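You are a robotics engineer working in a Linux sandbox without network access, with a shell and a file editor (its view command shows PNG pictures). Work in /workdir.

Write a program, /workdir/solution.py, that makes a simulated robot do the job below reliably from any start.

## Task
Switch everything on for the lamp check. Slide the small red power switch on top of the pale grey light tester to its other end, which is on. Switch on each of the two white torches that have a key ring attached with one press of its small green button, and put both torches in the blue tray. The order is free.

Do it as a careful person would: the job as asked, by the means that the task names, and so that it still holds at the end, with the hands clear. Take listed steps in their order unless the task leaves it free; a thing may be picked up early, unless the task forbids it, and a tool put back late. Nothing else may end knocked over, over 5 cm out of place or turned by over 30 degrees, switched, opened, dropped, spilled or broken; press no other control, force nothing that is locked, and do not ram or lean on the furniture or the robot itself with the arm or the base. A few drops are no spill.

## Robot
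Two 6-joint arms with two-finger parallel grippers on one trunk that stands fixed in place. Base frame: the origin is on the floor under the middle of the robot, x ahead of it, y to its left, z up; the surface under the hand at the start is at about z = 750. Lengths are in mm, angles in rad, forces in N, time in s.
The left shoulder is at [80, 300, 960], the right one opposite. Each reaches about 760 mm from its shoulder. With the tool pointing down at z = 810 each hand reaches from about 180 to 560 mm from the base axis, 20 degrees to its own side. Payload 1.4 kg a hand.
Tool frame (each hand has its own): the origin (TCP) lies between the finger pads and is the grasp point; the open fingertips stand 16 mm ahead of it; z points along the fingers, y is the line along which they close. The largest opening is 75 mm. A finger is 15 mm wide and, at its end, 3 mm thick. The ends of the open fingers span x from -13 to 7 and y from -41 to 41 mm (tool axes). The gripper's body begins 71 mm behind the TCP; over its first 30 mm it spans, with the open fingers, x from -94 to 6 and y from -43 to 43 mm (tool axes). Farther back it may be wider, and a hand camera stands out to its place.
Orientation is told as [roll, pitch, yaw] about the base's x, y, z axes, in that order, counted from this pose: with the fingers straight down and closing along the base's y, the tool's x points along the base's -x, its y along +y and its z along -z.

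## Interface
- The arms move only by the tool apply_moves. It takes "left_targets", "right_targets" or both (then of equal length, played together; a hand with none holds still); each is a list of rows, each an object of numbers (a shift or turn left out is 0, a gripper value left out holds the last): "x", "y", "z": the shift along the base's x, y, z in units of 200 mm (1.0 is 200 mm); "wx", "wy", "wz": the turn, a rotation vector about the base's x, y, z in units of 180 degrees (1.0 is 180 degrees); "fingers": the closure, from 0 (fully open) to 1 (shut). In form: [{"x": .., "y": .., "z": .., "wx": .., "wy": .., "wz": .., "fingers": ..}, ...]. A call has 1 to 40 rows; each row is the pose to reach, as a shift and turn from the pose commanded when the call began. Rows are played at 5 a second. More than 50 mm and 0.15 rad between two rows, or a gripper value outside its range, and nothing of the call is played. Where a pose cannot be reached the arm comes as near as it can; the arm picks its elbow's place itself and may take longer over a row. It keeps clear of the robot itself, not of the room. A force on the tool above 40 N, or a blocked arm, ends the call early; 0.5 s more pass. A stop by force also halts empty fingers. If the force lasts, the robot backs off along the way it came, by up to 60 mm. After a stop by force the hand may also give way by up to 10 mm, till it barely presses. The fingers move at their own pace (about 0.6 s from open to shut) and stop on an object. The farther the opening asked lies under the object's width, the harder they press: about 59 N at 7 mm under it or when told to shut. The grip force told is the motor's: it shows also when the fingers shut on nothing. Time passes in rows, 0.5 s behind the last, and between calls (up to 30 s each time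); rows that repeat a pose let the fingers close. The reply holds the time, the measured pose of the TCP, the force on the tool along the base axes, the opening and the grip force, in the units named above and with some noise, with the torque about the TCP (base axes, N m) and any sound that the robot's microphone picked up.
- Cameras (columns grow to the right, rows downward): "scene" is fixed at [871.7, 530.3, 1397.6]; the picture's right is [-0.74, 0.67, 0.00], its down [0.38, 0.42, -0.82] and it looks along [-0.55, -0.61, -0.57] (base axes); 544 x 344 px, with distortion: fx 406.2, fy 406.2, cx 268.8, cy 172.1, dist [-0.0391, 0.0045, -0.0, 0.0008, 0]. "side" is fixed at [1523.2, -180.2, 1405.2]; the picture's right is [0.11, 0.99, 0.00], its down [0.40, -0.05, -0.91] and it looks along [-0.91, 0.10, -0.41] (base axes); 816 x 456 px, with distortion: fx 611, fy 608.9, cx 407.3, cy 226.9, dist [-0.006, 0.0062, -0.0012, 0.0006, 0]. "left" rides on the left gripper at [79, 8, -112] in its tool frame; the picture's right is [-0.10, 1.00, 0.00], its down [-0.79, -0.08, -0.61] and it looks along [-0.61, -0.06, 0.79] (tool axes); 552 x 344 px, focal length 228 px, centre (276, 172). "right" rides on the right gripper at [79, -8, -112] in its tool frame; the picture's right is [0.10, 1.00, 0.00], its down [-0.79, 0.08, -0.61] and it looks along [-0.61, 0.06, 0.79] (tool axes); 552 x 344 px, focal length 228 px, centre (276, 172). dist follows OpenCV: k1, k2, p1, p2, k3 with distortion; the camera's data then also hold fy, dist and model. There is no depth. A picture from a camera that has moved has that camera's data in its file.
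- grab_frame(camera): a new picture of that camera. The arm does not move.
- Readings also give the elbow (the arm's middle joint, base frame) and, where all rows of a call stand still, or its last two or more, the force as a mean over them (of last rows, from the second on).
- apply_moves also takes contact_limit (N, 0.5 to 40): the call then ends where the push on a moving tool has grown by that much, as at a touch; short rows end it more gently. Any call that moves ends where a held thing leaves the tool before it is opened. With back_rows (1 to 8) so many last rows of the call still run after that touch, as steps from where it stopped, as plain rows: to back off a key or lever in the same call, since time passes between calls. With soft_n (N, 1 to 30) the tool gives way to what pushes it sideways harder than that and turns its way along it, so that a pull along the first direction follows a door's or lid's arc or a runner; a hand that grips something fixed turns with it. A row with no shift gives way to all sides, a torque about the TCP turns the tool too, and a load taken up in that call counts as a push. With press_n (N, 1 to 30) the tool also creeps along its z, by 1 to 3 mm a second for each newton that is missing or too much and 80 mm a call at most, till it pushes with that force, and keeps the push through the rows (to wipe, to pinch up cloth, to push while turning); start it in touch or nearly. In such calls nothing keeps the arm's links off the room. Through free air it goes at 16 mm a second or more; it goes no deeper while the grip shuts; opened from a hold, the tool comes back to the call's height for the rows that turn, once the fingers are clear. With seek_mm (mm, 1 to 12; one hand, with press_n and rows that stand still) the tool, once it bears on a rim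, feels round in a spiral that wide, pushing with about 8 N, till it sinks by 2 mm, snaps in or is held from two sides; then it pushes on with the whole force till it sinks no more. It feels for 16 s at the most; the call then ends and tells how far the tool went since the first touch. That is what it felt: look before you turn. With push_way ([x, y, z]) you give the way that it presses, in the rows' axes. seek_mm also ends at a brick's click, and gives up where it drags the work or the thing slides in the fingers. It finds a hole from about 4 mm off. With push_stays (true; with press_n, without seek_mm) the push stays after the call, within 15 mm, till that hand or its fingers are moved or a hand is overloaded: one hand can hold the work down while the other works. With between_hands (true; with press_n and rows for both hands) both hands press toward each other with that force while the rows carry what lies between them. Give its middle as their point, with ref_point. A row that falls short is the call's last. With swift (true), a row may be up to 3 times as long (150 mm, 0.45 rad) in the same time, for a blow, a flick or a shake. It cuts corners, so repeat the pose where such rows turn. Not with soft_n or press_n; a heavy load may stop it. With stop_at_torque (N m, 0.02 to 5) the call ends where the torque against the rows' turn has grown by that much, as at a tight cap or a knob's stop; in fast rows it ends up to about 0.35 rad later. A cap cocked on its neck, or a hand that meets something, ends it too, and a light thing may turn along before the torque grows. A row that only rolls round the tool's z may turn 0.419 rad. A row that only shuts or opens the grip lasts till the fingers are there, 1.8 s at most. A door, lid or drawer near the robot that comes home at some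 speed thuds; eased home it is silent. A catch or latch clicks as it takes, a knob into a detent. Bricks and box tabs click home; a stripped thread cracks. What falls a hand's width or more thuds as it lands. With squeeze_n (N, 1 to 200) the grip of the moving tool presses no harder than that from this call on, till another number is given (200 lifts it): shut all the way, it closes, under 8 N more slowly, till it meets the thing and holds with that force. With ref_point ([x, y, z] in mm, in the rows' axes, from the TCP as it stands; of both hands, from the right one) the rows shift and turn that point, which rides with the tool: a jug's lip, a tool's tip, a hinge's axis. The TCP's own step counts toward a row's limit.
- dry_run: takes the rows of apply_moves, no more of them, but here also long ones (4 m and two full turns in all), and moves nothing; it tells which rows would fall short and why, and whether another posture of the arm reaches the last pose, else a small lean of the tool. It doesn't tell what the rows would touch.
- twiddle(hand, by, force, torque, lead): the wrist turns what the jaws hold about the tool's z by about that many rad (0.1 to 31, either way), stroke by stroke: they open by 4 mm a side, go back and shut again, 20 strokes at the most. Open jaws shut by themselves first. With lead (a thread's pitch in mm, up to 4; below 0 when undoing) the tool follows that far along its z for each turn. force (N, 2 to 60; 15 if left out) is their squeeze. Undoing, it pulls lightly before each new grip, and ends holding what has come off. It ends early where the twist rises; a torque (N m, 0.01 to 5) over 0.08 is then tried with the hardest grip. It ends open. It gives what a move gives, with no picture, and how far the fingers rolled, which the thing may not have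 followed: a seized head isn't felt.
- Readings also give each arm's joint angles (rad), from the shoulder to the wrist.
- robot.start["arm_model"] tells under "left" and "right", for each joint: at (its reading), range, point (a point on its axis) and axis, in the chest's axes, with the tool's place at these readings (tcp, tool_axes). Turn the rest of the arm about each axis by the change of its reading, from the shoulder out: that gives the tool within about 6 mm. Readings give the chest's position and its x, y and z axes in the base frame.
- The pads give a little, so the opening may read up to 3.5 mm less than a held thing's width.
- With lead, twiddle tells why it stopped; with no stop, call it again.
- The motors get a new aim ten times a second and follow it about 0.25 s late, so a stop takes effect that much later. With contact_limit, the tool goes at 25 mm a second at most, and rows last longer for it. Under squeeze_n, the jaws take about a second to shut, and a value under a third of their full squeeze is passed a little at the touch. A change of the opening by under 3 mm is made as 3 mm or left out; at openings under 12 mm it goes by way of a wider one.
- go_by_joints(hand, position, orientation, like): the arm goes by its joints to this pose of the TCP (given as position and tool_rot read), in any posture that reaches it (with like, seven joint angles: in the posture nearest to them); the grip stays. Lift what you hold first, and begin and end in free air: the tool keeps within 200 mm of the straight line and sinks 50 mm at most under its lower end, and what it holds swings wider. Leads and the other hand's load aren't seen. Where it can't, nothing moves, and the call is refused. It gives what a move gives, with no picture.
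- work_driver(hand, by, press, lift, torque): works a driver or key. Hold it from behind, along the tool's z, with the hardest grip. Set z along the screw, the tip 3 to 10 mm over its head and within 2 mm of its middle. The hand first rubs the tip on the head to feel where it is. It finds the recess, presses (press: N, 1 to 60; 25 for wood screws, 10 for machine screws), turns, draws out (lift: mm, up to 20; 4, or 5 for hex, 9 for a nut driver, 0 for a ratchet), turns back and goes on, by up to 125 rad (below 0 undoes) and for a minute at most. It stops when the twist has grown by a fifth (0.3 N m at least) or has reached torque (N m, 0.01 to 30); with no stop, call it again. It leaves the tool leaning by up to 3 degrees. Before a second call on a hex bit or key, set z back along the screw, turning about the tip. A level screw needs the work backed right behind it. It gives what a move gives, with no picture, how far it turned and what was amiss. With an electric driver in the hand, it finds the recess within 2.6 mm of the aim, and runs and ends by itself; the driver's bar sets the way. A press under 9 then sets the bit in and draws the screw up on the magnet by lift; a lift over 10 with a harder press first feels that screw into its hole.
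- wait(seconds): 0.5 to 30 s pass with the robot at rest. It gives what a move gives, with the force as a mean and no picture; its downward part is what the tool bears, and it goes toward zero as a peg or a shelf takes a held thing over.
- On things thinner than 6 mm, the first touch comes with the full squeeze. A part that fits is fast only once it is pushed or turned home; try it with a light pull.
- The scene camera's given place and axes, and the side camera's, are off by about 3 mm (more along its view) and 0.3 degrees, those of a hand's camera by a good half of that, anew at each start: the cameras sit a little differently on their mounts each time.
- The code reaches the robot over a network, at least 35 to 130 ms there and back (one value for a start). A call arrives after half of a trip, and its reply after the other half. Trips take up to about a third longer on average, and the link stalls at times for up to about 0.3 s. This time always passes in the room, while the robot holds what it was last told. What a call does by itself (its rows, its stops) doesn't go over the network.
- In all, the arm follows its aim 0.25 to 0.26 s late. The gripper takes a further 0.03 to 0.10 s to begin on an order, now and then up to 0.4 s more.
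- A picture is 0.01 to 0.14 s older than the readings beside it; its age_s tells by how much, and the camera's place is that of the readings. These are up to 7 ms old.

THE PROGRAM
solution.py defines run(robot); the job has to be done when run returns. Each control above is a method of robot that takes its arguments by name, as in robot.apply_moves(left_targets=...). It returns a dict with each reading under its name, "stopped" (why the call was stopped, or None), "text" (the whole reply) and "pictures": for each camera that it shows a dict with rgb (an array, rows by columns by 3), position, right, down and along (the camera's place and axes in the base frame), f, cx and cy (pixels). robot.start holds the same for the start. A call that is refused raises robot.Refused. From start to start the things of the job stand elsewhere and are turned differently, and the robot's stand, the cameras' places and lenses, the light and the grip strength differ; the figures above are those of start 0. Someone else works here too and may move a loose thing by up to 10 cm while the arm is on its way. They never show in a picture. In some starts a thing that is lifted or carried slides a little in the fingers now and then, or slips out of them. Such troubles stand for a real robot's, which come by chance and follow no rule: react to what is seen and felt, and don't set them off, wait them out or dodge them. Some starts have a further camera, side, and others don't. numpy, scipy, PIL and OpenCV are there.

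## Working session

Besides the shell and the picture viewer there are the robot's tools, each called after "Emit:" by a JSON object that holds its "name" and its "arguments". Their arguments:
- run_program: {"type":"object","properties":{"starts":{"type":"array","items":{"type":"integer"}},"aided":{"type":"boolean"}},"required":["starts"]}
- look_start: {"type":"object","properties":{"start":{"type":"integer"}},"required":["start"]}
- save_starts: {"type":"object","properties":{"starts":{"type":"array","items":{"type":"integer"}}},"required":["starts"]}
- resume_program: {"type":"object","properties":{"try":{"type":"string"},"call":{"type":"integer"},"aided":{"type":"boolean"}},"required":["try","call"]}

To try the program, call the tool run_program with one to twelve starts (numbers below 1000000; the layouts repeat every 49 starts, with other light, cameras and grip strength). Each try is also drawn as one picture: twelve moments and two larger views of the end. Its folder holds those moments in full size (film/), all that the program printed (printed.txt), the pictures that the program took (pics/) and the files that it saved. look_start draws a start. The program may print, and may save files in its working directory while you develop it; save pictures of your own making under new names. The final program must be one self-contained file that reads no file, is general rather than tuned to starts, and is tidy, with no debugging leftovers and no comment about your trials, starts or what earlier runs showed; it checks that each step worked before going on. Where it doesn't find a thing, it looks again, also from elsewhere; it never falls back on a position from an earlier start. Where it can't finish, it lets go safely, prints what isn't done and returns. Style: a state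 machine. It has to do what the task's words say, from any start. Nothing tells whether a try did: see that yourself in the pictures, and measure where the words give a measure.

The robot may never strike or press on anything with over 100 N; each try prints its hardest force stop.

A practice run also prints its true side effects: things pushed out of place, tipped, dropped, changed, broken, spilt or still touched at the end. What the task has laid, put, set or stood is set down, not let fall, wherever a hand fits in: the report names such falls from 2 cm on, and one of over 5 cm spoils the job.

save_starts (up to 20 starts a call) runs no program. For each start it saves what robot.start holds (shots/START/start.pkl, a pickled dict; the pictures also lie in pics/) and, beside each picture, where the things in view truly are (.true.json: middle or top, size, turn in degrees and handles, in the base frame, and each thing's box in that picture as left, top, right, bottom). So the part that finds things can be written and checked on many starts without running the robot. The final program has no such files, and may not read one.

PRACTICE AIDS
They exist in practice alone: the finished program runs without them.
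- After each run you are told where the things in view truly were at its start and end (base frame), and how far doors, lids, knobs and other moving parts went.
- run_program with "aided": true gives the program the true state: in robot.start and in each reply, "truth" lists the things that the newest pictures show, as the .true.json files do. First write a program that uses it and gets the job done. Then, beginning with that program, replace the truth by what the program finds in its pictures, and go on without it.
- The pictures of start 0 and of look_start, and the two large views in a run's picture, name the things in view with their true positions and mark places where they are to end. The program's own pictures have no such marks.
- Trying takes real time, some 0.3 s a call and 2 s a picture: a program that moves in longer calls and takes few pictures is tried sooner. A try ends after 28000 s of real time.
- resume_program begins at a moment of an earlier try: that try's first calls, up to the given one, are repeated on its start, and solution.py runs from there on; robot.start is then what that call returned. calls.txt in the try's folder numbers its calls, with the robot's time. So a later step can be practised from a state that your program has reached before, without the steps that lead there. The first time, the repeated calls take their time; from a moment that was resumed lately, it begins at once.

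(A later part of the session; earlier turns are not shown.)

```bash
cd /workdir && ls src dev tools && cat src/10_core.py
```

```text
dev:
arm.py
base.py
e1.py
e2.py
e3.py
e4.py
e5.py
e6.py
e7.py
e8.py
kin.py
logwrap.py
plan.txt

src:
10_core.py
20_bench.py
30_hand.py
40_torch.py
60_arm.py

tools:
crop.py
geo.py
lst.py
map.pkl
mont.py
orbit.pkl
reg.py
vw.py
zoom.py
import copy
import math

import cv2
import numpy as np
from scipy.optimize import least_squares
from scipy.spatial.transform import Rotation

# ---------------------------------------------------------------- geometry (mm, rad)

BENCH_Z = 750.0
UP = np.array([0.0, 0.0, 1.0])
TOOL_DOWN = np.diag([-1.0, 1.0, -1.0])
SIDE = {"left": 1, "right": -1}
rad = math.radians


def rot_x(a):
    c, s = math.cos(a), math.sin(a)
    return np.array([[1, 0, 0], [0, c, -s], [0, s, c]])


def rot_y(a):
    c, s = math.cos(a), math.sin(a)
    return np.array([[c, 0, s], [0, 1, 0], [-s, 0, c]])


def rot_z(a):
    c, s = math.cos(a), math.sin(a)
    return np.array([[c, -s, 0], [s, c, 0], [0, 0, 1]])


def to_rotvec(R):
    return Rotation.from_matrix(R).as_rotvec()


def from_rotvec(v):
    return Rotation.from_rotvec(v).as_matrix()


def norm(v):
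    return float(np.linalg.norm(v))


def wrap(a):
    return (a + math.pi) % (2 * math.pi) - math.pi


def heading(a):
    return np.array([math.cos(a), math.sin(a), 0.0])


def tool_axes(yaw, pitch=0.0, roll=0.0):
    """Fingers down, camera behind; pitch leans the fingers forward, roll to the left."""
    return rot_z(yaw) @ rot_x(roll) @ rot_y(-pitch) @ TOOL_DOWN


def plane_grid(x0, y0, rows, cols, step, z):
    xs, ys = np.meshgrid(x0 + step * np.arange(rows), y0 + step * np.arange(cols), indexing="ij")
    return np.stack([xs, ys, np.full_like(xs, z, float)], -1)


def blur(a, sigma):
    return cv2.GaussianBlur(np.asarray(a, np.float32), (0, 0), sigma)


def grow(mask, pixels):
    disc = cv2.getStructuringElement(cv2.MORPH_ELLIPSE, (2 * pixels + 1,) * 2)
    return cv2.dilate(mask.astype(np.uint8), disc) > 0


def sample(image, uv):
    """Values of an image at an array (a, b, 2) of pixel positions."""
    uv = uv.astype(np.float32)
    return cv2.remap(image, uv[..., 0], uv[..., 1], cv2.INTER_LINEAR)


# ---------------------------------------------------------------- arm kinematics

UPPER_ARM, FOREARM, ELBOW_BEND, WRIST, HAND, HAND_OFFSET = 264.0, 252.3, 0.240, 73.9, 166.5, 44.0
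JOINT_LOW = np.array([-1.9, -0.5, 0.55, -1.3, -1.25, -1.88])
JOINT_HIGH = np.array([1.9, 1.85, 2.75, 1.36, 1.25, 1.88])


def shoulder(hand):
    return np.array([60.0, 300.0 * SIDE[hand], 960.0])


def inverse(hand, p, R):
    """Joint angles for a tool pose, or None if it is out of reach."""
    w = p - HAND * R[:, 2] - HAND_OFFSET * R[:, 0] - shoulder(hand)
    azimuth = math.atan2(w[1], w[0])
    out, across = heading(azimuth), heading(azimuth + math.pi / 2)
    lean = float(np.clip(R[:, 2] @ across, -1, 1))
    pitch = math.atan2(R[:, 2] @ out, R[2, 2]) % (2 * math.pi)
    r, z = w @ out - 20 - WRIST * math.sin(pitch), w[2] - WRIST * math.cos(pitch)
    c = (r * r + z * z - UPPER_ARM ** 2 - FOREARM ** 2) / (2 * UPPER_ARM * FOREARM)
    if abs(c) > 1:
        return None
    elbow = math.acos(c)
    lift = math.atan2(r, z) - math.atan2(FOREARM * math.sin(elbow), UPPER_ARM + FOREARM * c)
    roll = math.atan2(-across @ R[:, 0], across @ R[:, 1])
    return np.array([azimuth, lift, elbow + ELBOW_BEND, pitch - lift - elbow - ELBOW_BEND,
                     math.asin(lean), -roll])


def arm_points(hand, q):
    """Shoulder, elbow and the two wrist joints."""
    angles = [math.pi / 2, q[1], q[1] + q[2] - ELBOW_BEND, q[1] + q[2] + q[3]]
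    links = [[n * math.sin(a), 0, n * math.cos(a)] for n, a in zip((20, UPPER_ARM, FOREARM, WRIST), angles)]
    return np.cumsum(links, 0) @ rot_z(q[0]).T + shoulder(hand)


def forward(hand, q):
    R = rot_z(q[0]) @ rot_y(q[1] + q[2] + q[3]) @ rot_x(-q[4]) @ rot_z(q[5])
    return arm_points(hand, q)[-1] + HAND * R[:, 2] + HAND_OFFSET * R[:, 0], R


def joint_margin(hand, p, R):
    """How far the pose is inside the comfortable joint ranges; negative outside."""
    q = inverse(hand, p, R)
    return -1.0 if q is None else float(np.minimum(q - JOINT_LOW, JOINT_HIGH - q).min())


# ---------------------------------------------------------------- cameras

class View:
    """A picture with its camera; `hidden` marks the pixels that the own gripper covers."""

    def __init__(self, picture):
        self.rgb = np.asarray(picture["rgb"])
        self.c = np.array(picture["position"], float)
        axes = np.array([picture["right"], picture["down"], picture["along"]], float).T
        self.R = Rotation.from_matrix(axes).as_matrix()
        self.f = np.array([picture["f"], picture.get("fy", picture["f"])], float)
        self.centre = np.array([picture["cx"], picture["cy"]], float) - 0.5
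        self.dist = np.array(picture.get("dist", [0.0] * 5), float)
        self.hidden = np.zeros(self.rgb.shape[:2], bool)

    def placed(self, c, R):
        view = copy.copy(self)
        view.c, view.R = c, R
        return view

    def project(self, points):
        q = (np.asarray(points, float) - self.c) @ self.R
        depth = np.maximum(q[..., 2], 1.0)
        x, y = q[..., 0] / depth, q[..., 1] / depth
        if self.dist.any():
            k1, k2, p1, p2, k3 = self.dist
            r = np.minimum(x * x + y * y, 2.0)
            x, y = x * k + 2 * p1 * x * y + p2 * (r + 2 * x * x), y * k + p1 * (r + 2 * y * y) + 2 * p2 * x * y
        return np.stack([x, y], -1) * self.f + self.centre

    def on_plane(self, uv, z):
        """The points at height z that these pixels show."""
        n = (np.asarray(uv, float) - self.centre) / self.f
        if self.dist.any():
            n = cv2.undistortPoints(n.reshape(-1, 1, 2), np.eye(3), self.dist).reshape(n.shape)
        ray = np.concatenate([n, np.ones(n.shape[:-1] + (1,))], -1) @ self.R.T
        return self.c + ray * ((z - self.c[2]) / np.minimum(ray[..., 2:], -1e-3))

    def shows(self, uv, border=1):
        """Whether pixels lie in the picture and clear of the gripper."""
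        rows, cols = self.hidden.shape
        u, v = uv[..., 0], uv[..., 1]
        inside = (u >= border) & (u <= cols - 1 - border) & (v >= border) & (v <= rows - 1 - border)
        return inside & ~self.hidden[np.clip(v, 0, rows - 1).round().astype(int),
                                     np.clip(u, 0, cols - 1).round().astype(int)]

    def pixel_size(self, points):
        """Millimetres of a level surface per pixel at these points."""
        d = np.asarray(points, float) - self.c
        return np.sqrt(np.maximum(d @ self.R[:, 2], 1) ** 3 / np.maximum(-d[..., 2], 1)) / self.f[0]
```

```bash
cd /workdir && cat src/20_bench.py src/30_hand.py src/40_torch.py
```

```text
# ---------------------------------------------------------------- camera pose from the bench's print

class BenchMap:
    """A top view of the print on the bench, built from the pictures of this run.

    The joint readings place a hand camera only roughly; matching its picture with
    this map gives its true pose.
    """

    STEP = 1.5

    def __init__(self):
        self.grid = plane_grid(60, -660, 540, 880, self.STEP, BENCH_Z)
        self.total = np.zeros(self.grid.shape[:2], np.float32)
        self.weight = np.zeros_like(self.total)

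    def _window(self, view):
        """The part of the map that a view can show sharply."""
        reach = 2.2 * (view.c[2] - BENCH_Z)
        middle = view.c[:2] + 0.6 * reach * view.R[:2, 2]
        lo = np.maximum((middle - reach - self.grid[0, 0, :2]) / self.STEP, 0).astype(int)
        hi = np.maximum((middle + reach - self.grid[0, 0, :2]) / self.STEP, 1).astype(int)
        return slice(lo[0], hi[0]), slice(lo[1], hi[1])

    def _flatten(self, view, grid):
        """The print's contrast on the grid, and where it is seen."""
        rgb = blur(view.rgb, 0.5)
        r, g, b = np.moveaxis(rgb, -1, 0)
        things = (rgb.min(2) > 165) | (b > 1.6 * r + 15) | (g > 1.2 * np.maximum(r, b) + 5) | (r > 2 * g + 10)
        uv = view.project(grid)
        ray = grid - view.c
        seen = view.shows(uv) & (sample(grow(things, 2).astype(np.float32), uv) < 0.01)
        seen &= -ray[..., 2] > 0.33 * np.linalg.norm(ray, axis=-1)
        ink = sample((r - b) / (rgb.mean(2) + 40), uv)
        wide = 15 / self.STEP
        return (ink - blur(ink * seen, wide) / (blur(seen, wide) + 1e-3)) * seen, seen

    def add(self, view):
        window = self._window(view)
        ink, seen = self._flatten(view, self.grid[window])
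        weight = seen / (view.pixel_size(self.grid[window]) ** 2 + 2)
        # Things off the bench's plane would blur the map: a view counts where it agrees with it.
        old, new = blur(self.total[window] / (self.weight[window] + 1e-6), 1.5), blur(ink, 1.5)
        agreement = blur(old * new, 8) / np.sqrt(blur(old * old, 8) * blur(new * new, 8) + 1e-8)
        weight *= np.where(self.weight[window] > 0, np.clip(agreement / 0.4 - 1, 0.15, 1) ** 2, 1)
        self.total[window] += weight * ink
        self.weight[window] += weight

    def _matches(self, view, half, radius, sigma):
        """Pairs of bench points: where the view puts a patch, and where the map has it."""
        window = self._window(view)
        grid, known = self.grid[window], self.weight[window] > 0
        ink, seen = self._flatten(view, grid)
        ink = blur(ink, sigma / self.STEP)
        reference = blur(self.total[window] / (self.weight[window] + 1e-6), sigma / self.STEP)
        h, r = int(half / self.STEP), math.ceil(radius / self.STEP)
        offsets = np.arange(-h, h)
        here, there = [], []
        for i in range(h + r, ink.shape[0] - h - r, h):
            for j in range(h + r, ink.shape[1] - h - r, h):
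                box = slice(i - h, i + h), slice(j - h, j + h)
                patch = ink[box]
                if seen[box].mean() < 0.65 or known[box].mean() < 0.6 or patch.std() < 0.008:
                    continue
                fit = cv2.matchTemplate(reference[i - h - r:i + h + r, j - h - r:j + h + r], patch,
                                        cv2.TM_CCOEFF_NORMED)
                _, best, _, (b, a) = cv2.minMaxLoc(fit)
                if best < 0.5 or min(a, b) == 0 or max(a, b) == 2 * r:
                    continue
                shift = [k - r + 0.5 * (lo - hi) / (lo + hi - 2 * best - 1e-9)
                         for k, lo, hi in ((a, fit[a - 1, b], fit[a + 1, b]), (b, fit[a, b - 1], fit[a, b + 1]))]
                energy = patch * patch / (patch * patch).sum()
                middle = grid[i, j] + self.STEP * np.array([energy.sum(1) @ offsets, energy.sum(0) @ offsets, 0])
                here.append(middle)
                there.append(middle + self.STEP * np.array(shift + [0]))
        return np.array(here), np.array(there)

    def locate(self, view, spread=(8.0, 0.06), search=36):
        """The view at its true pose, or None. spread: the given pose's error (mm, rad)."""
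        start, x = view, np.zeros(6)
        scale = np.repeat(spread, 3)
        rng = np.random.default_rng(0)

        def pose(x):
            return start.c + x[:3] * scale[:3], from_rotvec(x[3:] * scale[3:]) @ start.R

        for half, radius, sigma, tolerance in ((36, search, 3.0, 4.0), (27, 9, 2.0, 2.0), (21, 4, 1.5, 1.5)):
            here, there = self._matches(view, half, radius, sigma)
            if len(here) < 8:
                return None
            rays = (here - view.c) @ view.R
            size = np.maximum(view.pixel_size(here), 1)[:, None] ** 0.5

            def misses(x):
                c, R = pose(x)
                d = rays @ R.T
                return (c + d * ((BENCH_Z - c[2]) / np.minimum(d[:, 2:], -1)) - there)[:, :2] / size

            if radius == search:
                e0 = misses(x)
                J = np.stack([(misses(x + 0.1 * e) - e0) / 0.1 for e in np.eye(6)], -1)
                picks = rng.integers(len(here), size=(400, 4))
                A, y = J[picks].reshape(400, 8, 6), e0[picks].reshape(400, 8, 1)
                trials = -np.linalg.solve(A.swapaxes(1, 2) @ A + np.eye(6), A.swapaxes(1, 2) @ y)[..., 0]
                errors = np.linalg.norm(e0 + np.einsum("nij,tj->tni", J, trials), axis=-1)
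                x = trials[np.argmax((errors < tolerance).sum(1) - 0.1 * (trials ** 2).sum(1))]
            x = least_squares(lambda x: np.r_[misses(x).ravel(), 0.3 * x], x, loss="cauchy",
                              f_scale=tolerance / 2).x
            view = start.placed(*pose(x))
        good = np.linalg.norm(misses(x), axis=1) < 1.0
        if good.sum() < max(15, 0.45 * len(good)) or np.linalg.eigvalsh(np.cov(here[good, :2].T))[0] < 20 ** 2:
            return None
        return view


# ---------------------------------------------------------------- the gripper in its own camera

FULL_OPENING = 75.0
# Edges of a finger as the hand camera sees them: tool x, distance outward from the pad, tool z.
FINGER_INNER = np.array([[4.4, -0.1, 14.7], [-5.1, 0.0, 15.0], [-12.6, 0.3, 7.7], [-20.1, 0.5, -0.3],
                         [-27.1, 0.8, -9.6], [-33.1, 1.2, -16.3]])
FINGER_OUTER = np.array([[5.4, 4.0, 11.7], [4.4, 5.5, 7.7], [3.9, 6.8, 2.7], [3.9, 7.7, -2.3],
                         [5.2, 7.8, -9.0], [7.4, 9.4, -19.9], [7.9, 12.0, -27.3], [8.5, 15.7, -37.8]])
FINGER_ROOT = np.array([[9.0, 24.0, -55.0], [9.0, 0.0, -55.0], [-50.0, 2.0, -45.0], [-50.0, 24.0, -55.0]])


def finger(edge, sign, opening):
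    return (edge + [0, opening / 2, 0]) * [1, sign, 1]


class Mount:
    """Where a hand's camera sits in the tool frame, refined from the fingers' outline."""

    SHIFTS = np.arange(-12, 12.01, 0.25)

    def __init__(self, hand):
        s = SIDE[hand]
        self.nominal = np.array([79.0, 8.0 * s, -112.0])
        self.c = self.nominal
        axes = [[-0.0975 * s, 0.9952, 0], [-0.7869, -0.077 * s, -0.6122], [-0.6093, -0.0597 * s, 0.7907]]
        self.R = Rotation.from_matrix(np.array(axes).T).as_matrix()
        self.evidence = []

    def learn(self, view):
        """Takes in a picture with the fingers fully open."""
        view = view.placed(self.nominal, self.R)
        points, normals = [], []
        for sign in (-1, 1):
            for edge, outward in ((FINGER_INNER, -sign), (FINGER_OUTER, sign)):
                corners = finger(edge, sign, FULL_OPENING)
                for a, b in zip(corners, corners[1:]):
                    du, dv = view.project(b) - view.project(a)
                    points += [a + (b - a) * t for t in (0.125, 0.375, 0.625, 0.875)]
                    normals += [np.array([dv, -du]) * np.sign(dv) * outward / math.hypot(du, dv)] * 4
        points, normals = np.array(points), np.array(normals)
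        uv = view.project(points)
        colours = sample(blur(np.sqrt(view.rgb.astype(np.float32)), 0.7),
                         uv[:, None] + normals[:, None] * self.SHIFTS[:, None])
        step = np.linalg.norm(np.roll(colours, -3, 1) - np.roll(colours, 3, 1), axis=2)
        step[:, :3] = step[:, -3:] = 0
        edge = np.maximum(step - np.maximum.reduce([np.roll(step, k, 1) for k in (12, 16, 20)]), 0)
        self.evidence.append(edge / (edge.max(1, keepdims=True) + 0.5))
        edge, rows = np.mean(self.evidence, 0), np.arange(len(points))
        J = np.stack([((view.placed(self.nominal + e, self.R).project(points) - uv) * normals).sum(1)
                      for e in np.eye(3)])
        best = np.zeros(3)
        for span, pitch in ((5.0, 0.5), (0.8, 0.1)):
            line = np.arange(-span, span + 0.01, pitch)
            trials = best + np.stack(np.meshgrid(line, line, line), -1).reshape(-1, 3)
            k = np.clip((trials @ J - self.SHIFTS[0]) / 0.25, 0, len(self.SHIFTS) - 1.01)
            i = k.astype(int)
            score = (edge[rows, i] * (i + 1 - k) + edge[rows, i + 1] * (k - i)).mean(1)
            best = trials[np.argmax(score - 0.0005 * (trials ** 2).sum(1))]
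        self.c = self.nominal + best

    def view(self, picture, p, R, opening):
        """The picture as taken from the tool pose (p, R)."""
        view = View(picture).placed(self.c, self.R)
        hidden = np.zeros(view.hidden.shape, np.uint8)
        for sign in (-1, 1):
            corners = view.project(finger(np.vstack([FINGER_INNER, FINGER_OUTER, FINGER_ROOT]), sign, opening))
            cv2.fillConvexPoly(hidden, cv2.convexHull(corners.round().astype(np.int32)), 1)
        body = [[x, y, z] for x, z in ((5, -58), (-40, -100)) for y in (-opening / 2 - 24, opening / 2 + 24)]
        cv2.fillConvexPoly(hidden, cv2.convexHull(view.project(body).round().astype(np.int32)), 1)
        view.hidden = grow(hidden, 2)
        return view.placed(p + R @ self.c, R @ self.R)

    def tool_pose(self, view):
        R = view.R @ self.R.T
        return view.c - R @ self.c, R


# ---------------------------------------------------------------- the torch

# Cross-sections along the torch, head at +x and button at -y: x, left, right, half height, thickest at.
TORCH_SECTIONS = np.array([
    [-31.5, 3.2, -1.2, 3.7, 0.8], [-30, 8.5, -7.1, 5.5, 0.7], [-27, 12.4, -10.9, 8.1, 0.6],
    [-23, 15.1, -13.7, 10.4, 0.7], [-18, 16.3, -15.5, 12.7, 2.2], [-12, 16.4, -16.4, 14.2, 3.3],
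    [-6, 16.4, -16.3, 14.4, 3.4], [0, 16.0, -15.4, 13.4, 3.3], [4, 15.4, -14.1, 11.1, 3.1],
    [8, 13.0, -12.7, 8.3, 3.1], [11, 12.7, -8.8, 10.7, 2.6], [14, 13.7, -9.8, 11.6, 2.4],
    [18, 14.7, -10.7, 12.5, 2.3], [24, 15.0, -11.0, 13.0, 2.3], [31.5, 15.2, -11.2, 13.2, 2.3]])
TORCH_Z = BENCH_Z + 12.2
BUTTON = np.array([7.6, -12.0, 0.0])


def torch_rings(xs, count):
    left, right, half, thickest = [np.interp(xs, TORCH_SECTIONS[:, 0], column)[:, None]
                                   for column in TORCH_SECTIONS.T[1:]]
    t = np.linspace(0, 2 * math.pi, count, endpoint=False)
    y = thickest + np.where(np.cos(t) > 0, left - thickest, thickest - right) * np.cos(t)
    return np.stack([xs[:, None] + 0 * y, y, half * np.sin(t)], -1)


FINE_RINGS = torch_rings(np.linspace(-31.5, 31.5, 43), 48)
COARSE_RINGS = torch_rings(TORCH_SECTIONS[[0, 2, 4, 6, 8, 10, 12, 14], 0], 16)


def silhouette(rings_uv, shape):
    mask = np.zeros(shape, np.uint8)
    for pair in zip(rings_uv, rings_uv[1:]):
        cv2.fillConvexPoly(mask, cv2.convexHull((np.vstack(pair) * 16).astype(np.int32)), 1, shift=4)
    return mask


class TorchPose:
    """A torch lying on one of its flat sides; side is +1 with the button on its right, else -1."""

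    def __init__(self, p, yaw, side=1):
        self.p, self.yaw, self.side = np.array(p, float), yaw, side

    def place(self, points):
        R = rot_z(self.yaw) @ rot_y(rad(-2.5)) @ rot_x(rad(-10) * self.side)
        return (np.asarray(points, float) * [1, self.side, 1]) @ R.T + self.p

    def shifted(self, d):
        return TorchPose(self.p + [d[0], d[1], d[3] if len(d) > 3 else 0], self.yaw + d[2] / 30, self.side)


def torch_outline(view, pose):
    """Model points on the torch's outline in this view, and the outline's normals."""
    uv = view.project(pose.place(FINE_RINGS))
    fine = 4 * (uv - uv.min((0, 1)) + 3)
    mask = silhouette(fine, (int(fine[..., 1].max()) + 12, int(fine[..., 0].max()) + 12))
    u, v = np.moveaxis(fine.round().astype(int), -1, 0)
    on = cv2.distanceTransform(mask, cv2.DIST_L2, 5)[v, u] < 1.5
    dv, du = np.gradient(blur(mask, 5))
    normals = -np.stack([du[v, u], dv[v, u]], -1)[on]
    return FINE_RINGS[on], normals / (np.linalg.norm(normals, axis=1, keepdims=True) + 1e-9)


def track_torch(view, pose, searches=(6, 3, 2), free_height=False):
    """Fits the torch's outline to the picture. Gives the pose and the share of the outline that fits."""
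    light = blur(view.rgb[..., 1:].mean(2), 0.6)
    for search in searches:
        points, normals = torch_outline(view, pose)
        uv = view.project(pose.place(points))
        t = np.arange(-search - 0.75, search + 0.76, 0.25)
        profile = sample(light, uv[:, None] + normals[:, None] * t[:, None])
        drop = profile[:, :-6] - profile[:, 6:]
        k = drop.argmax(1)
        visible = view.shows(uv, 3)
        found = visible & (drop.max(1) > 12) & (k > 0) & (k < drop.shape[1] - 1)
        if found.sum() < 25:
            return pose, 0.0
        edge = uv + normals * t[3:-3][k][:, None]

        def misses(d):
            return ((view.project(pose.shifted(d).place(points)) - edge) * normals).sum(1)[found]

        fit = least_squares(lambda d: np.r_[misses(d), 0.05 * d], np.zeros(4 if free_height else 3),
                            loss="cauchy", f_scale=search / 4)
        close = np.abs(misses(fit.x)) < 1.0
        pose = pose.shifted(fit.x)
    return pose, close.sum() / max(visible.sum(), 0.6 * len(points))


def search_torch(view, near, radius, z=TORCH_Z):
    """Poses near a point whose silhouettes match the white of the picture, best first, with scores."""
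    step, half = 1.5, 34
    n = half + math.ceil(radius / step)
    grid = plane_grid(near[0] - n * step, near[1] - n * step, 2 * n + 1, 2 * n + 1, step, z)
    uv = view.project(grid)
    seen = view.shows(uv)
    if seen.mean() < 0.3:
        return []
    light = sample(view.rgb.min(2).astype(np.float32), uv)
    dark = np.percentile(light[seen], 30)
    top = np.percentile(light[seen], 100 - 50 * 600 / seen.size)
    white = np.clip((light - dark) / max(top - dark, 50) * 2.5 - 0.8, 0, 1)
    white = np.where(seen, white, 0.3).astype(np.float32)
    ray = np.array([near[0], near[1], z]) - view.c
    found = []
    for yaw in np.radians(np.arange(0, 360, 10)):
        rings = TorchPose([0, 0, 0], yaw).place(COARSE_RINGS)
        flat = (ray + rings) * (ray[2] / (ray[2] + rings[..., 2:])) - ray
        inside = silhouette(flat[..., 1::-1] / step + half, (2 * half + 1,) * 2) > 0
        rim = grow(inside, 4) & ~inside
        score = cv2.matchTemplate(white, (inside / inside.sum() - rim / rim.sum()).astype(np.float32), cv2.TM_CCORR)
        _, best, _, (j, i) = cv2.minMaxLoc(score)
        found.append((best, TorchPose(grid[i + half, j + half], yaw)))
    return sorted(found, key=lambda item: -item[0])
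```

```bash
cd /workdir && cat src/60_arm.py dev/logwrap.py dev/e6.py tools/vw.py tools/lst.py tools/mont.py
```

```text
# ---------------------------------------------------------------- the arms

class Trouble(Exception):
    """A step did not work."""


class Arm:
    """One arm with its camera. Poses given to it and told by it are true poses."""

    FRICTION = np.array([2.0, 8.0, 3.0, 1.5, 1.5, 3.0]) * 1e-3

    def __init__(self, robot, hand, bench):
        self.robot, self.hand, self.bench = robot, hand, bench
        self.mount = Mount(hand)
        self.reply = robot.start
        self.aim = self.reading()
        self.shift, self.twist = np.zeros(3), np.eye(3)
        self.home = self.reading()

    def reading(self):
        roll, pitch, yaw = self.reply[self.hand + "_tool_rot"]
        return (np.array(self.reply[self.hand + "_position"], float),
                rot_z(yaw) @ rot_y(pitch) @ rot_x(roll) @ TOOL_DOWN)

    def pose(self):
        p, R = self.reading()
        return p + self.shift, self.twist @ R

    def as_read(self, p, R):
        return np.asarray(p, float) - self.shift, self.twist.T @ R

    def opening(self):
        return self.reply[self.hand + "_width"]

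    def view_of(self, picture):
        if self.opening() > FULL_OPENING - 0.5 and len(self.mount.evidence) < 8:
            self.mount.learn(View(picture))
        return self.mount.view(picture, *self.pose(), self.opening())

    def trust(self, view):
        """Takes a located view as the hand's true pose."""
        (p, R), (read_p, read_R) = self.mount.tool_pose(view), self.reading()
        self.shift, self.twist = p - read_p, R @ read_R.T

    def look(self):
        """A new picture; `located` tells whether the bench's print confirmed its pose."""
        view = self.view_of(self.robot.grab_frame(camera=self.hand)["pictures"][self.hand])
        located = self.bench.locate(view, (6.0, 0.03), 24) or self.bench.locate(view, (10.0, 0.08), 48)
        if located:
            view = located
            self.trust(view)
            self.bench.add(view)
        view.located = bool(located)
        return view

    def play(self, aims, opening=None, **options):
        """Plays a list of aims, which are poses as read. Tells why it was stopped, if it was."""
        while aims:
            p0, R0 = self.aim
            rows = []
            for p, R in aims[:40]:
                turn = to_rotvec(R @ R0.T)
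                if rows and norm(turn) > 2.5:
                    break
                row = dict(zip(("x", "y", "z", "wx", "wy", "wz"), np.r_[(p - p0) / 200, turn / math.pi].tolist()))
                if opening is not None:
                    row["fingers"] = float(np.clip(1 - opening / FULL_OPENING, 0, 1))
                rows.append(row)
            self.reply = self.robot.apply_moves(**{self.hand + "_targets": rows}, **options)
            if self.reply["stopped"]:
                self.aim = self.reading()
                return self.reply["stopped"]
            self.aim, aims = aims[len(rows) - 1], aims[len(rows):]
        return None

    def line_to(self, aim, step, hold=2):
        (p0, R0), (p, R) = self.aim, aim
        turn = to_rotvec(R @ R0.T)
        n = max(1, math.ceil(norm(p - p0) / step), math.ceil(norm(turn) / 0.1))
        return [(p0 + (p - p0) * i / n, from_rotvec(turn * i / n) @ R0) for i in list(range(1, n + 1)) + [n] * hold]

    def line(self, p, R, step=20, **options):
        return self.play(self.line_to(self.as_read(p, R), step), **options)

    def joint(self, p, R):
        q0, q1 = inverse(self.hand, *self.aim), inverse(self.hand, *self.as_read(p, R))
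        for n in range(1, 200):
            aims = [forward(self.hand, q0 + (q1 - q0) * i / n) for i in range(n + 1)]
            if all(norm(a[0] - b[0]) < 35 and norm(to_rotvec(a[1] @ b[1].T)) < 0.13 for a, b in zip(aims, aims[1:])):
                return self.play(aims[1:] + aims[-1:] * 2)

    def settle(self, p, R, tolerance=0.6, tries=5):
        """Works the joints' friction out of the last millimetres, then lets them rest."""
        goal = self.as_read(p, R)
        wanted = inverse(self.hand, *goal)
        for i in range(tries):
            now = self.reading()
            if norm(now[0] - goal[0]) < tolerance and norm(to_rotvec(now[1] @ goal[1].T)) < 0.02:
                break
            q, aimed = inverse(self.hand, *now), inverse(self.hand, *self.aim)
            if wanted is None or q is None or aimed is None:
                break
            way = np.sign(wanted - q)
            slack = np.maximum(self.FRICTION - (aimed - q) * way, 0) * (np.abs(wanted - q) > 0.0015)
            lead = np.clip(aimed - q + slack * way, -0.03, 0.03)
            if self.play(self.line_to(forward(self.hand, wanted + lead), 10, hold=2)):
                break
        self.play(self.line_to(self.reading(), 10, hold=1))
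        print('   settle',i,(self.reading()[0]-goal[0]).round(1)) #DEV

    def grip(self, opening, force=200, hold=3):
        return self.play([self.aim] * hold, opening, squeeze_n=force)


def chart_bench(robot, arms, bench):
    """Starts the bench's map and gives the fixed cameras' views at their refined poses.

    At the start the hands are where they are read, which gives the map its scale and place.
    """
    pictures = robot.start["pictures"]
    fixed = {name: View(pictures[name]) for name in ("scene", "side") if name in pictures}
    rough = BenchMap()
    for i, view in enumerate(fixed.values()):
        rough.add((i and rough.locate(view, (4.0, 0.007), 30)) or view)
    anchors = []
    for arm in arms:
        view = rough.locate(arm.view_of(pictures[arm.hand]), (10.0, 0.08), 48)
        if view:
            anchors.append((arm, view, *arm.mount.tool_pose(view)))
    turn = np.eye(3)
    if len(anchors) == 2:
        seen, read = anchors[0][2] - anchors[1][2], arms[0].reading()[0] - arms[1].reading()[0]
        turn = rot_z(math.atan2(read[1], read[0]) - math.atan2(seen[1], seen[0]))
    for arm, view, p, R in anchors:
        view = view.placed(arm.reading()[0] + turn @ (view.c - p), turn @ view.R)
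        arm.trust(view)
        bench.add(view)
    for name, view in fixed.items():
        located = bench.locate(view, (3.0, 0.005), 24)
        print('chart',name,len(anchors),located and ((located.c-view.c).round(1),np.degrees(to_rotvec(located.R@view.R.T)).round(2))) #DEV
        fixed[name] = located or view
        bench.add(fixed[name])
    return fixed


import pickle
np.set_printoptions(suppress=True,linewidth=170)
class Logged:
    def __init__(s,r): s.r=r; s.start=r.start; s.Refused=r.Refused; s.log=[('start',{},r.start)]; s.truth=r.start.get('truth')
    def __getattr__(s,n):
        def f(**k):
            o=getattr(s.r,n)(**k); s.log.append((n,k,o))
            if o.get('truth'): s.truth=o['truth']
            x=[l for l in o.get('text','').split('\n') if not l.startswith(('time','left_','right_','chest','taken','left joints allow','right joints allow'))]
            if x: print('   >>',len(s.log)-1,n,x)
            return o
        return f
    def dump(s): pickle.dump(s.log,open('log.pkl','wb'))
import sys,os
def seek(arm,near,radius=20):
    v=arm.look()
    c=search_torch(v,near,radius)
    a=c[0][1]; b=[p for s,p in c if abs(wrap(p.yaw-a.yaw))>2][0]
    t,q=max((track_torch(v,TorchPose(p.p,p.yaw,1)) for p in (a,b)),key=lambda r:r[1])
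    return t,q
def glow(A,v):
    g=v.rgb.astype(np.float32).mean(2); v=v.placed(A.mount.c,A.mount.R); w=A.opening()
    def patch(x,z):
        a,b=np.meshgrid(np.arange(x-3,x+3.1),np.arange(z-3,z+3.1)); return np.mean([np.median(sample(g,v.project(np.stack([a,0*a+s*w/2,b],-1)))) for s in (-1,1)])
    return round(float(patch(1,-14)/patch(-22,-28)),2)
def run(robot):
    r=Logged(robot)
    out=open('res.txt','w'); so=sys.stdout; sys.stdout=open('dbg.txt','w')
    try:
        bench=BenchMap(); arms=[Arm(r,h,bench) for h in ('left','right')]
        chart_bench(r,arms,bench)
        s=int(os.getcwd().split('start')[-1]); rng=np.random.default_rng(s); U=lambda a:round(rng.uniform(-a,a),1)
        plan=eval(open('/workdir/dev/plan.txt').read(),dict(U=U))[s]
        def goal(t,d,x,dyaw,z,y=1.0,pitch=0,roll=0):
            return np.r_[(t.p+rot_z(t.yaw)@[x-9*math.tan(rad(pitch)),y,0])[:2],z],tool_axes(t.yaw+math.pi*d+rad(dyaw),rad(pitch),rad(roll))
        d=plan[0][0]
        best=max(((joint_margin(A.hand,*goal(TorchPose(T['centre'],rad(T['yaw'])),d,10,0,773)),i,j) for i,A in enumerate(arms) for j,T in enumerate(r.truth) if T['name']=='torch'))
        A=arms[best[1]]; T=r.truth[best[2]]; print(s,best,file=out)
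        t=TorchPose(T['centre'],rad(T['yaw']))
        p,R=goal(t,d,10,0,830); A.joint(p,R); t,q=seek(A,t.p)
        p,R=goal(t,d,10,0,795); A.line(p,R,opening=48); t,q=seek(A,t.p)
        p,R=goal(t,d,10,0,775); A.line(p,R,10); t,q=track_torch(A.look(),t)
        for d,x,dy,z,y,pitch,roll,steps in plan:
            p,R=goal(t,d,x,dy,z,y,pitch,roll); A.line(p,R,10,opening=48); A.settle(p,R)
            v=A.look(); g0=glow(A,v); t,q=track_torch(v,t,(3,2))
            e=rot_z(-t.yaw)@(A.pose()[0]-t.p); zz=A.pose()[0][2]
            res=[]
            for w,f in steps:
                A.grip(w,f,hold=8); n=A.reply['text'].count('click'); res.append((w,f,A.opening(),A.reply[A.hand+'_finger_force'],n))
                if n: break
            A.grip(48,hold=4); n=A.reply['text'].count('click')
            v=A.look(); g1=glow(A,v); t2,q2=track_torch(v,t)
            if q2<0.8: t2,q2=seek(A,t.p)
            print(f'x{x:.1f} dy{dy:.0f} z{z:.1f} y{y:.1f} p{pitch} | true',e[:2].round(1),zz.round(1),res[0][2:],g0,g1,'moved',(rot_z(-t.yaw)@(t2.p-t.p))[:2].round(1),round(math.degrees(t2.yaw-t.yaw),1),round(q2,2),file=out,flush=True)
            t=t2
    finally:
        r.dump(); sys.stdout=so
import pickle,sys,glob
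sys.path.insert(0,'/workdir/tools')
for f in sorted(glob.glob('/workdir/src/*.py')): exec(compile(open(f).read(),f,'exec'))
from mont import *
np.set_printoptions(suppress=True,linewidth=170)
def views(run):
    out={}
    for k,d in pickle.load(open(f'/workdir/runs/{run}/views.pkl','rb')).items():
        if isinstance(d,dict):
            v=View.__new__(View); v.__dict__.update(d); out[k]=v
        else: out[k]=d
    return out
import json,glob,pickle,sys
import numpy as np
def things(s):
    out={}
    for f in sorted(glob.glob(f'/workdir/shots/{s}/pics/*.true.json')):
        for t in json.load(open(f))['things']:
            out[(t['name'],tuple(t.get('centre',[])))]=t
    return list(out.values())
if __name__=='__main__':
  for s in range(30):
    d=pickle.load(open(f'/workdir/shots/{s}/start.pkl','rb'))
    print(s,list(d['pictures']), 'scene',d['pictures']['scene']['position'],d['pictures']['scene']['rgb'].shape, 'side',d['pictures']['side']['position'] if 'side' in d['pictures'] else None, d['left_position'],d['right_position'],d['chest position'])
    for t in things(s):
        if t['name'] in('torch','blue parts tray','light tester','tester power slider'):
            print('    ',t['name'],t['centre'],t.get('yaw'),t.get('tilt'),t.get('size'),t.get('axis'),t.get('now'),t.get('shut_open'),t.get('foot_top_z'))
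import pickle,sys,cv2,numpy as np
def mont(ims,cols):
    h=max(i.shape[0] for i in ims); w=max(i.shape[1] for i in ims)
    rows=(len(ims)+cols-1)//cols
    M=np.zeros((rows*h,cols*w,3),np.uint8)
    for k,i in enumerate(ims):
        M[k//cols*h:k//cols*h+i.shape[0],k%cols*w:k%cols*w+i.shape[1]]=i
    return M
def save(n,im): cv2.imwrite(n,im[:,:,::-1])
def lab(i,t):
    i=np.ascontiguousarray(i).copy(); cv2.putText(i,str(t),(3,16),0,0.55,(0,0,0),3);cv2.putText(i,str(t),(3,16),0,0.55,(255,255,0),1); return i
def load(s): return pickle.load(open(f'/workdir/shots/{s}/start.pkl','rb'))
if __name__=='__main__':
    cam=sys.argv[1]; ss=[int(x) for x in sys.argv[3:]]
    save(sys.argv[2],mont([lab(load(s)['pictures'][cam]['rgb'],s) for s in ss],3 if cam!='side' else 2))
```

```bash
cd /workdir && python tools/lst.py | grep -v '^[0-9]' | awk '{printf "%s\n",$0}' | sed 's/None//g; s/  */ /g' | cut -c1-110 | head -60; cat shots/0/pics/*scene.true.json | head -c 2500
```

```text
 tester power slider [547.0, 221.0, 817.0] [1.0, 0.0, 0.0] 0.0 [0.0, 10.0] 
 torch [423.0, 75.0, 762.0] 155.0 100 [63.0, 26.0, 32.0] [745.0, 779.0]
 blue parts tray [383.0, -273.0, 770.0] 144.0 0 [150.0, 190.0, 40.0] [750.0, 790.0]
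 torch [645.0, 36.0, 762.0] -44.0 100 [63.0, 26.0, 32.0] [745.0, 779.0]
 light tester [490.0, 250.0, 781.0] -90.0 0 [90.0, 230.0, 62.0] [750.0, 812.0]
 tester power slider [497.0, 271.0, 817.0] [1.0, 0.0, 0.0] 0.0 [0.0, 10.0] 
 torch [374.0, 215.0, 762.0] 58.0 100 [63.0, 26.0, 32.0] [745.0, 779.0]
 blue parts tray [361.0, -96.0, 770.0] -120.0 0 [150.0, 190.0, 40.0] [750.0, 790.0]
 torch [508.0, -9.0, 762.0] 126.0 100 [63.0, 26.0, 32.0] [745.0, 779.0]
 light tester [440.0, 300.0, 781.0] -90.0 0 [90.0, 230.0, 62.0] [750.0, 812.0]
 tester power slider [547.0, 171.0, 817.0] [1.0, 0.0, 0.0] 0.0 [0.0, 10.0] 
 torch [510.0, -7.0, 762.0] -67.0 100 [63.0, 26.0, 32.0] [745.0, 779.0]
 blue parts tray [498.0, -299.0, 770.0] 90.0 0 [150.0, 190.0, 40.0] [750.0, 790.0]
 torch [651.0, -103.0, 762.0] -110.0 100 [63.0, 26.0, 32.0] [745.0, 779.0]
 light tester [490.0, 200.0, 781.0] -90.0 0 [90.0, 230.0, 62.0] [750.0, 812.0]
 torch [640.0, 570.0, 762.0] 159.0 101 [63.0, 26.0, 32.0] [745.0, 779.0]
 tester power slider [547.0, 271.0, 817.0] [1.0, 0.0, 0.0] 0.0 [0.0, 10.0] 
 torch [465.0, 28.0, 762.0] -134.0 100 [63.0, 26.0, 32.0] [745.0, 779.0]
 blue parts tray [498.0, -249.0, 770.0] 102.0 0 [150.0, 190.0, 40.0] [750.0, 790.0]
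 torch [588.0, 14.0, 762.0] -130.0 100 [63.0, 26.0, 32.0] [745.0, 779.0]
 light tester [490.0, 300.0, 781.0] -90.0 0 [90.0, 230.0, 62.0] [750.0, 812.0]
 tester power slider [497.0, 221.0, 817.0] [1.0, 0.0, 0.0] 0.0 [0.0, 10.0] 
 torch [412.0, 174.0, 762.0] -19.0 100 [63.0, 26.0, 32.0] [745.0, 779.0]
 blue parts tray [329.0, -147.0, 770.0] 106.0 0 [150.0, 190.0, 40.0] [750.0, 790.0]
 torch [540.0, 93.0, 762.0] 13.0 100 [63.0, 26.0, 32.0] [745.0, 779.0]
 light tester [440.0, 250.0, 781.0] -90.0 0 [90.0, 230.0, 62.0] [750.0, 812.0]
 tester power slider [547.0, 171.0, 817.0] [1.0, 0.0, 0.0] 0.0 [0.0, 10.0] 
 torch [376.0, -88.0, 762.0] 140.0 100 [63.0, 26.0, 32.0] [745.0, 779.0]
 blue parts tray [456.0, -327.0, 770.0] 23.0 0 [150.0, 190.0, 40.0] [750.0, 790.0]
 torch [541.0, 25.0, 762.0] 167.0 100 [63.0, 26.0, 32.0] [745.0, 779.0]
 light tester [490.0, 200.0, 781.0] -90.0 0 [90.0, 230.0, 62.0] [750.0, 812.0]
 torch [640.0, 570.0, 762.0] 159.0 101 [63.0, 26.0, 32.0] [745.0, 779.0]
 tester power slider [597.0, 271.0, 817.0] [1.0, 0.0, 0.0] 0.0 [0.0, 10.0] 
 torch [459.0, 136.0, 762.0] 95.0 100 [63.0, 26.0, 32.0] [745.0, 779.0]
 blue parts tray [560.0, -134.0, 770.0] -120.0 0 [150.0, 190.0, 40.0] [750.0, 790.0]
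 torch [606.0, 153.0, 762.0] 114.0 100 [63.0, 26.0, 32.0] [745.0, 779.0]
 light tester [540.0, 300.0, 781.0] -90.0 0 [90.0, 230.0, 62.0] [750.0, 812.0]
 tester power slider [597.0, 221.0, 817.0] [1.0, 0.0, 0.0] 0.0 [0.0, 10.0] 
 torch [508.0, 78.0, 762.0] 166.0 100 [63.0, 26.0, 32.0] [745.0, 779.0]
 blue parts tray [563.0, -257.0, 770.0] -84.0 0 [150.0, 190.0, 40.0] [750.0, 790.0]
 torch [639.0, -42.0, 762.0] -56.0 100 [63.0, 26.0, 32.0] [745.0, 779.0]
 light tester [540.0, 250.0, 781.0] -90.0 0 [90.0, 230.0, 62.0] [750.0, 812.0]
 tester power slider [497.0, 271.0, 817.0] [1.0, 0.0, 0.0] 0.0 [0.0, 10.0] 
 torch [386.0, 82.0, 762.0] 64.0 100 [63.0, 26.0, 32.0] [745.0, 779.0]
 blue parts tray [444.0, -115.0, 770.0] 85.0 0 [150.0, 190.0, 40.0] [750.0, 790.0]
 torch [519.0, 100.0, 762.0] -103.0 100 [63.0, 26.0, 32.0] [745.0, 779.0]
 light tester [440.0, 300.0, 781.0] -90.0 0 [90.0, 230.0, 62.0] [750.0, 812.0]
 tester power slider [597.0, 271.0, 817.0] [1.0, 0.0, 0.0] 0.0 [0.0, 10.0] 
 torch [470.0, 118.0, 762.0] -135.0 100 [63.0, 26.0, 32.0] [745.0, 779.0]
 blue parts tray [487.0, -79.0, 770.0] -79.0 0 [150.0, 190.0, 40.0] [750.0, 790.0]
 torch [663.0, 129.0, 762.0] 9.0 100 [63.0, 26.0, 32.0] [745.0, 779.0]
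 light tester [540.0, 300.0, 781.0] -90.0 0 [90.0, 230.0, 62.0] [750.0, 812.0]
 tester power slider [547.0, 171.0, 817.0] [1.0, 0.0, 0.0] 0.0 [0.0, 10.0] 
 torch [368.0, -116.0, 762.0] 165.0 100 [63.0, 26.0, 32.0] [745.0, 779.0]
 blue parts tray [373.0, -343.0, 770.0] 83.0 0 [150.0, 190.0, 40.0] [750.0, 790.0]
 torch [595.0, -58.0, 762.0] 166.0 100 [63.0, 26.0, 32.0] [745.0, 779.0]
 light tester [490.0, 200.0, 781.0] -90.0 0 [90.0, 230.0, 62.0] [750.0, 812.0]
 torch [640.0, 570.0, 762.0] 159.0 101 [63.0, 26.0, 32.0] [745.0, 779.0]
 tester power slider [597.0, 171.0, 817.0] [1.0, 0.0, 0.0] 0.0 [0.0, 10.0] 
 torch [529.0, 45.0, 762.0] -134.0 100 [63.0, 26.0, 32.0] [745.0, 779.0]
{"time_s": 0.0, "things": [{"name": "tester power slider", "centre": [547.0, 221.0, 817.0], "handles": [[547.0, 221.0, 818.0]], "moves": "slides", "axis": [1.0, 0.0, 0.0], "now": 0.0, "shut_open": [0.0, 10.0], "box": [285, 297, 294, 306]}, {"name": "torch", "centre": [423.0, 75.0, 762.0], "size": [63.0, 26.0, 32.0], "yaw": 155.0, "tilt": 100, "foot_top_z": [745.0, 779.0], "box": [252, 235, 298, 259]}, {"name": "blue parts tray", "centre": [383.0, -273.0, 770.0], "size": [150.0, 190.0, 40.0], "yaw": 144.0, "tilt": 0, "foot_top_z": [750.0, 790.0], "box": [174, 142, 235, 195]}, {"name": "torch", "centre": [645.0, 36.0, 762.0], "size": [63.0, 26.0, 32.0], "yaw": -44.0, "tilt": 100, "foot_top_z": [745.0, 779.0], "box": [168, 275, 211, 297]}, {"name": "light tester", "centre": [490.0, 250.0, 781.0], "size": [90.0, 230.0, 62.0], "yaw": -90.0, "tilt": 0, "foot_top_z": [750.0, 812.0], "box": [259, 268, 379, 351]}, {"name": "press ram", "centre": [690.0, 470.0, 910.0], "moves": "slides", "axis": [0.0, 0.0, -1.0], "now": -0.0, "shut_open": [0.0, 52.0]}, {"name": "mating upper half", "centre": [670.0, 138.0, 757.0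], "size": [63.0, 32.0, 13.0], "yaw": 41.0, "tilt": 0, "foot_top_z": [750.0, 763.0], "box": [195, 318, 217, 351]}, {"name": "press lever", "centre": [639.0, 512.0, 1002.0], "handles": [[624.0, 514.0, 1090.0]], "moves": "turns", "axis": [0.0, 1.0, 0.0], "pivot": [654.0, 510.0, 920.0], "now": -0.0, "shut_open": [0.0, 100.0], "box": [465, 338, 504, 349]}, {"name": "index card", "centre": [610.0, -570.0, 751.0], "size": [127.0, 76.0, 2.0], "yaw": 90.0, "tilt": 0, "foot_top_z": [750.0, 752.0], "box": [64, 147, 106, 174]}, {"name": "lower shell", "centre": [685.0, 99.0, 757.0], "size": [63.0, 32.0, 15.0], "yaw": 71.0, "tilt": 24, "foot_top_z": [743.0, 771.0], "box": [176, 307, 197, 340]}, {"name": "hair tie", "centre": [767.0, -362.0, 811.0], "size": [45.0, 39.0, 13.0], "yaw": 90.0, "tilt": 0, "foot_top_z": [804.0, 817.0], "box": [39, 195, 57, 207]}, {"name": "microfibre cloth", "centre": [398.0, -663.0, 753.0], "corners": [[295.0, -565.0, 753.0], [300.0, -769.0, 754.0], [506.0, -765.0, 753.0], [501.0, -561.0, 753.0]], "top_z": 754.0, "own_corners": [[506.0, -765.0, 753.0], [501.0, -561.0, 753.0], [295.0, -565.0, 753.0], [300.0, -769.0, 754.0]], "lies_open": 1.0, "box": [93, 106, 168, 148]}, {"name": "tuck box lid", "centre": [770.0, -370.0, 804.0], "handles": [[819.0, -370.0, 804.0]], "moves": "turns", "axis": [0.0, -1.0, 0.0], "pivot": [714.0, -370.0, 804.0], "no
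```

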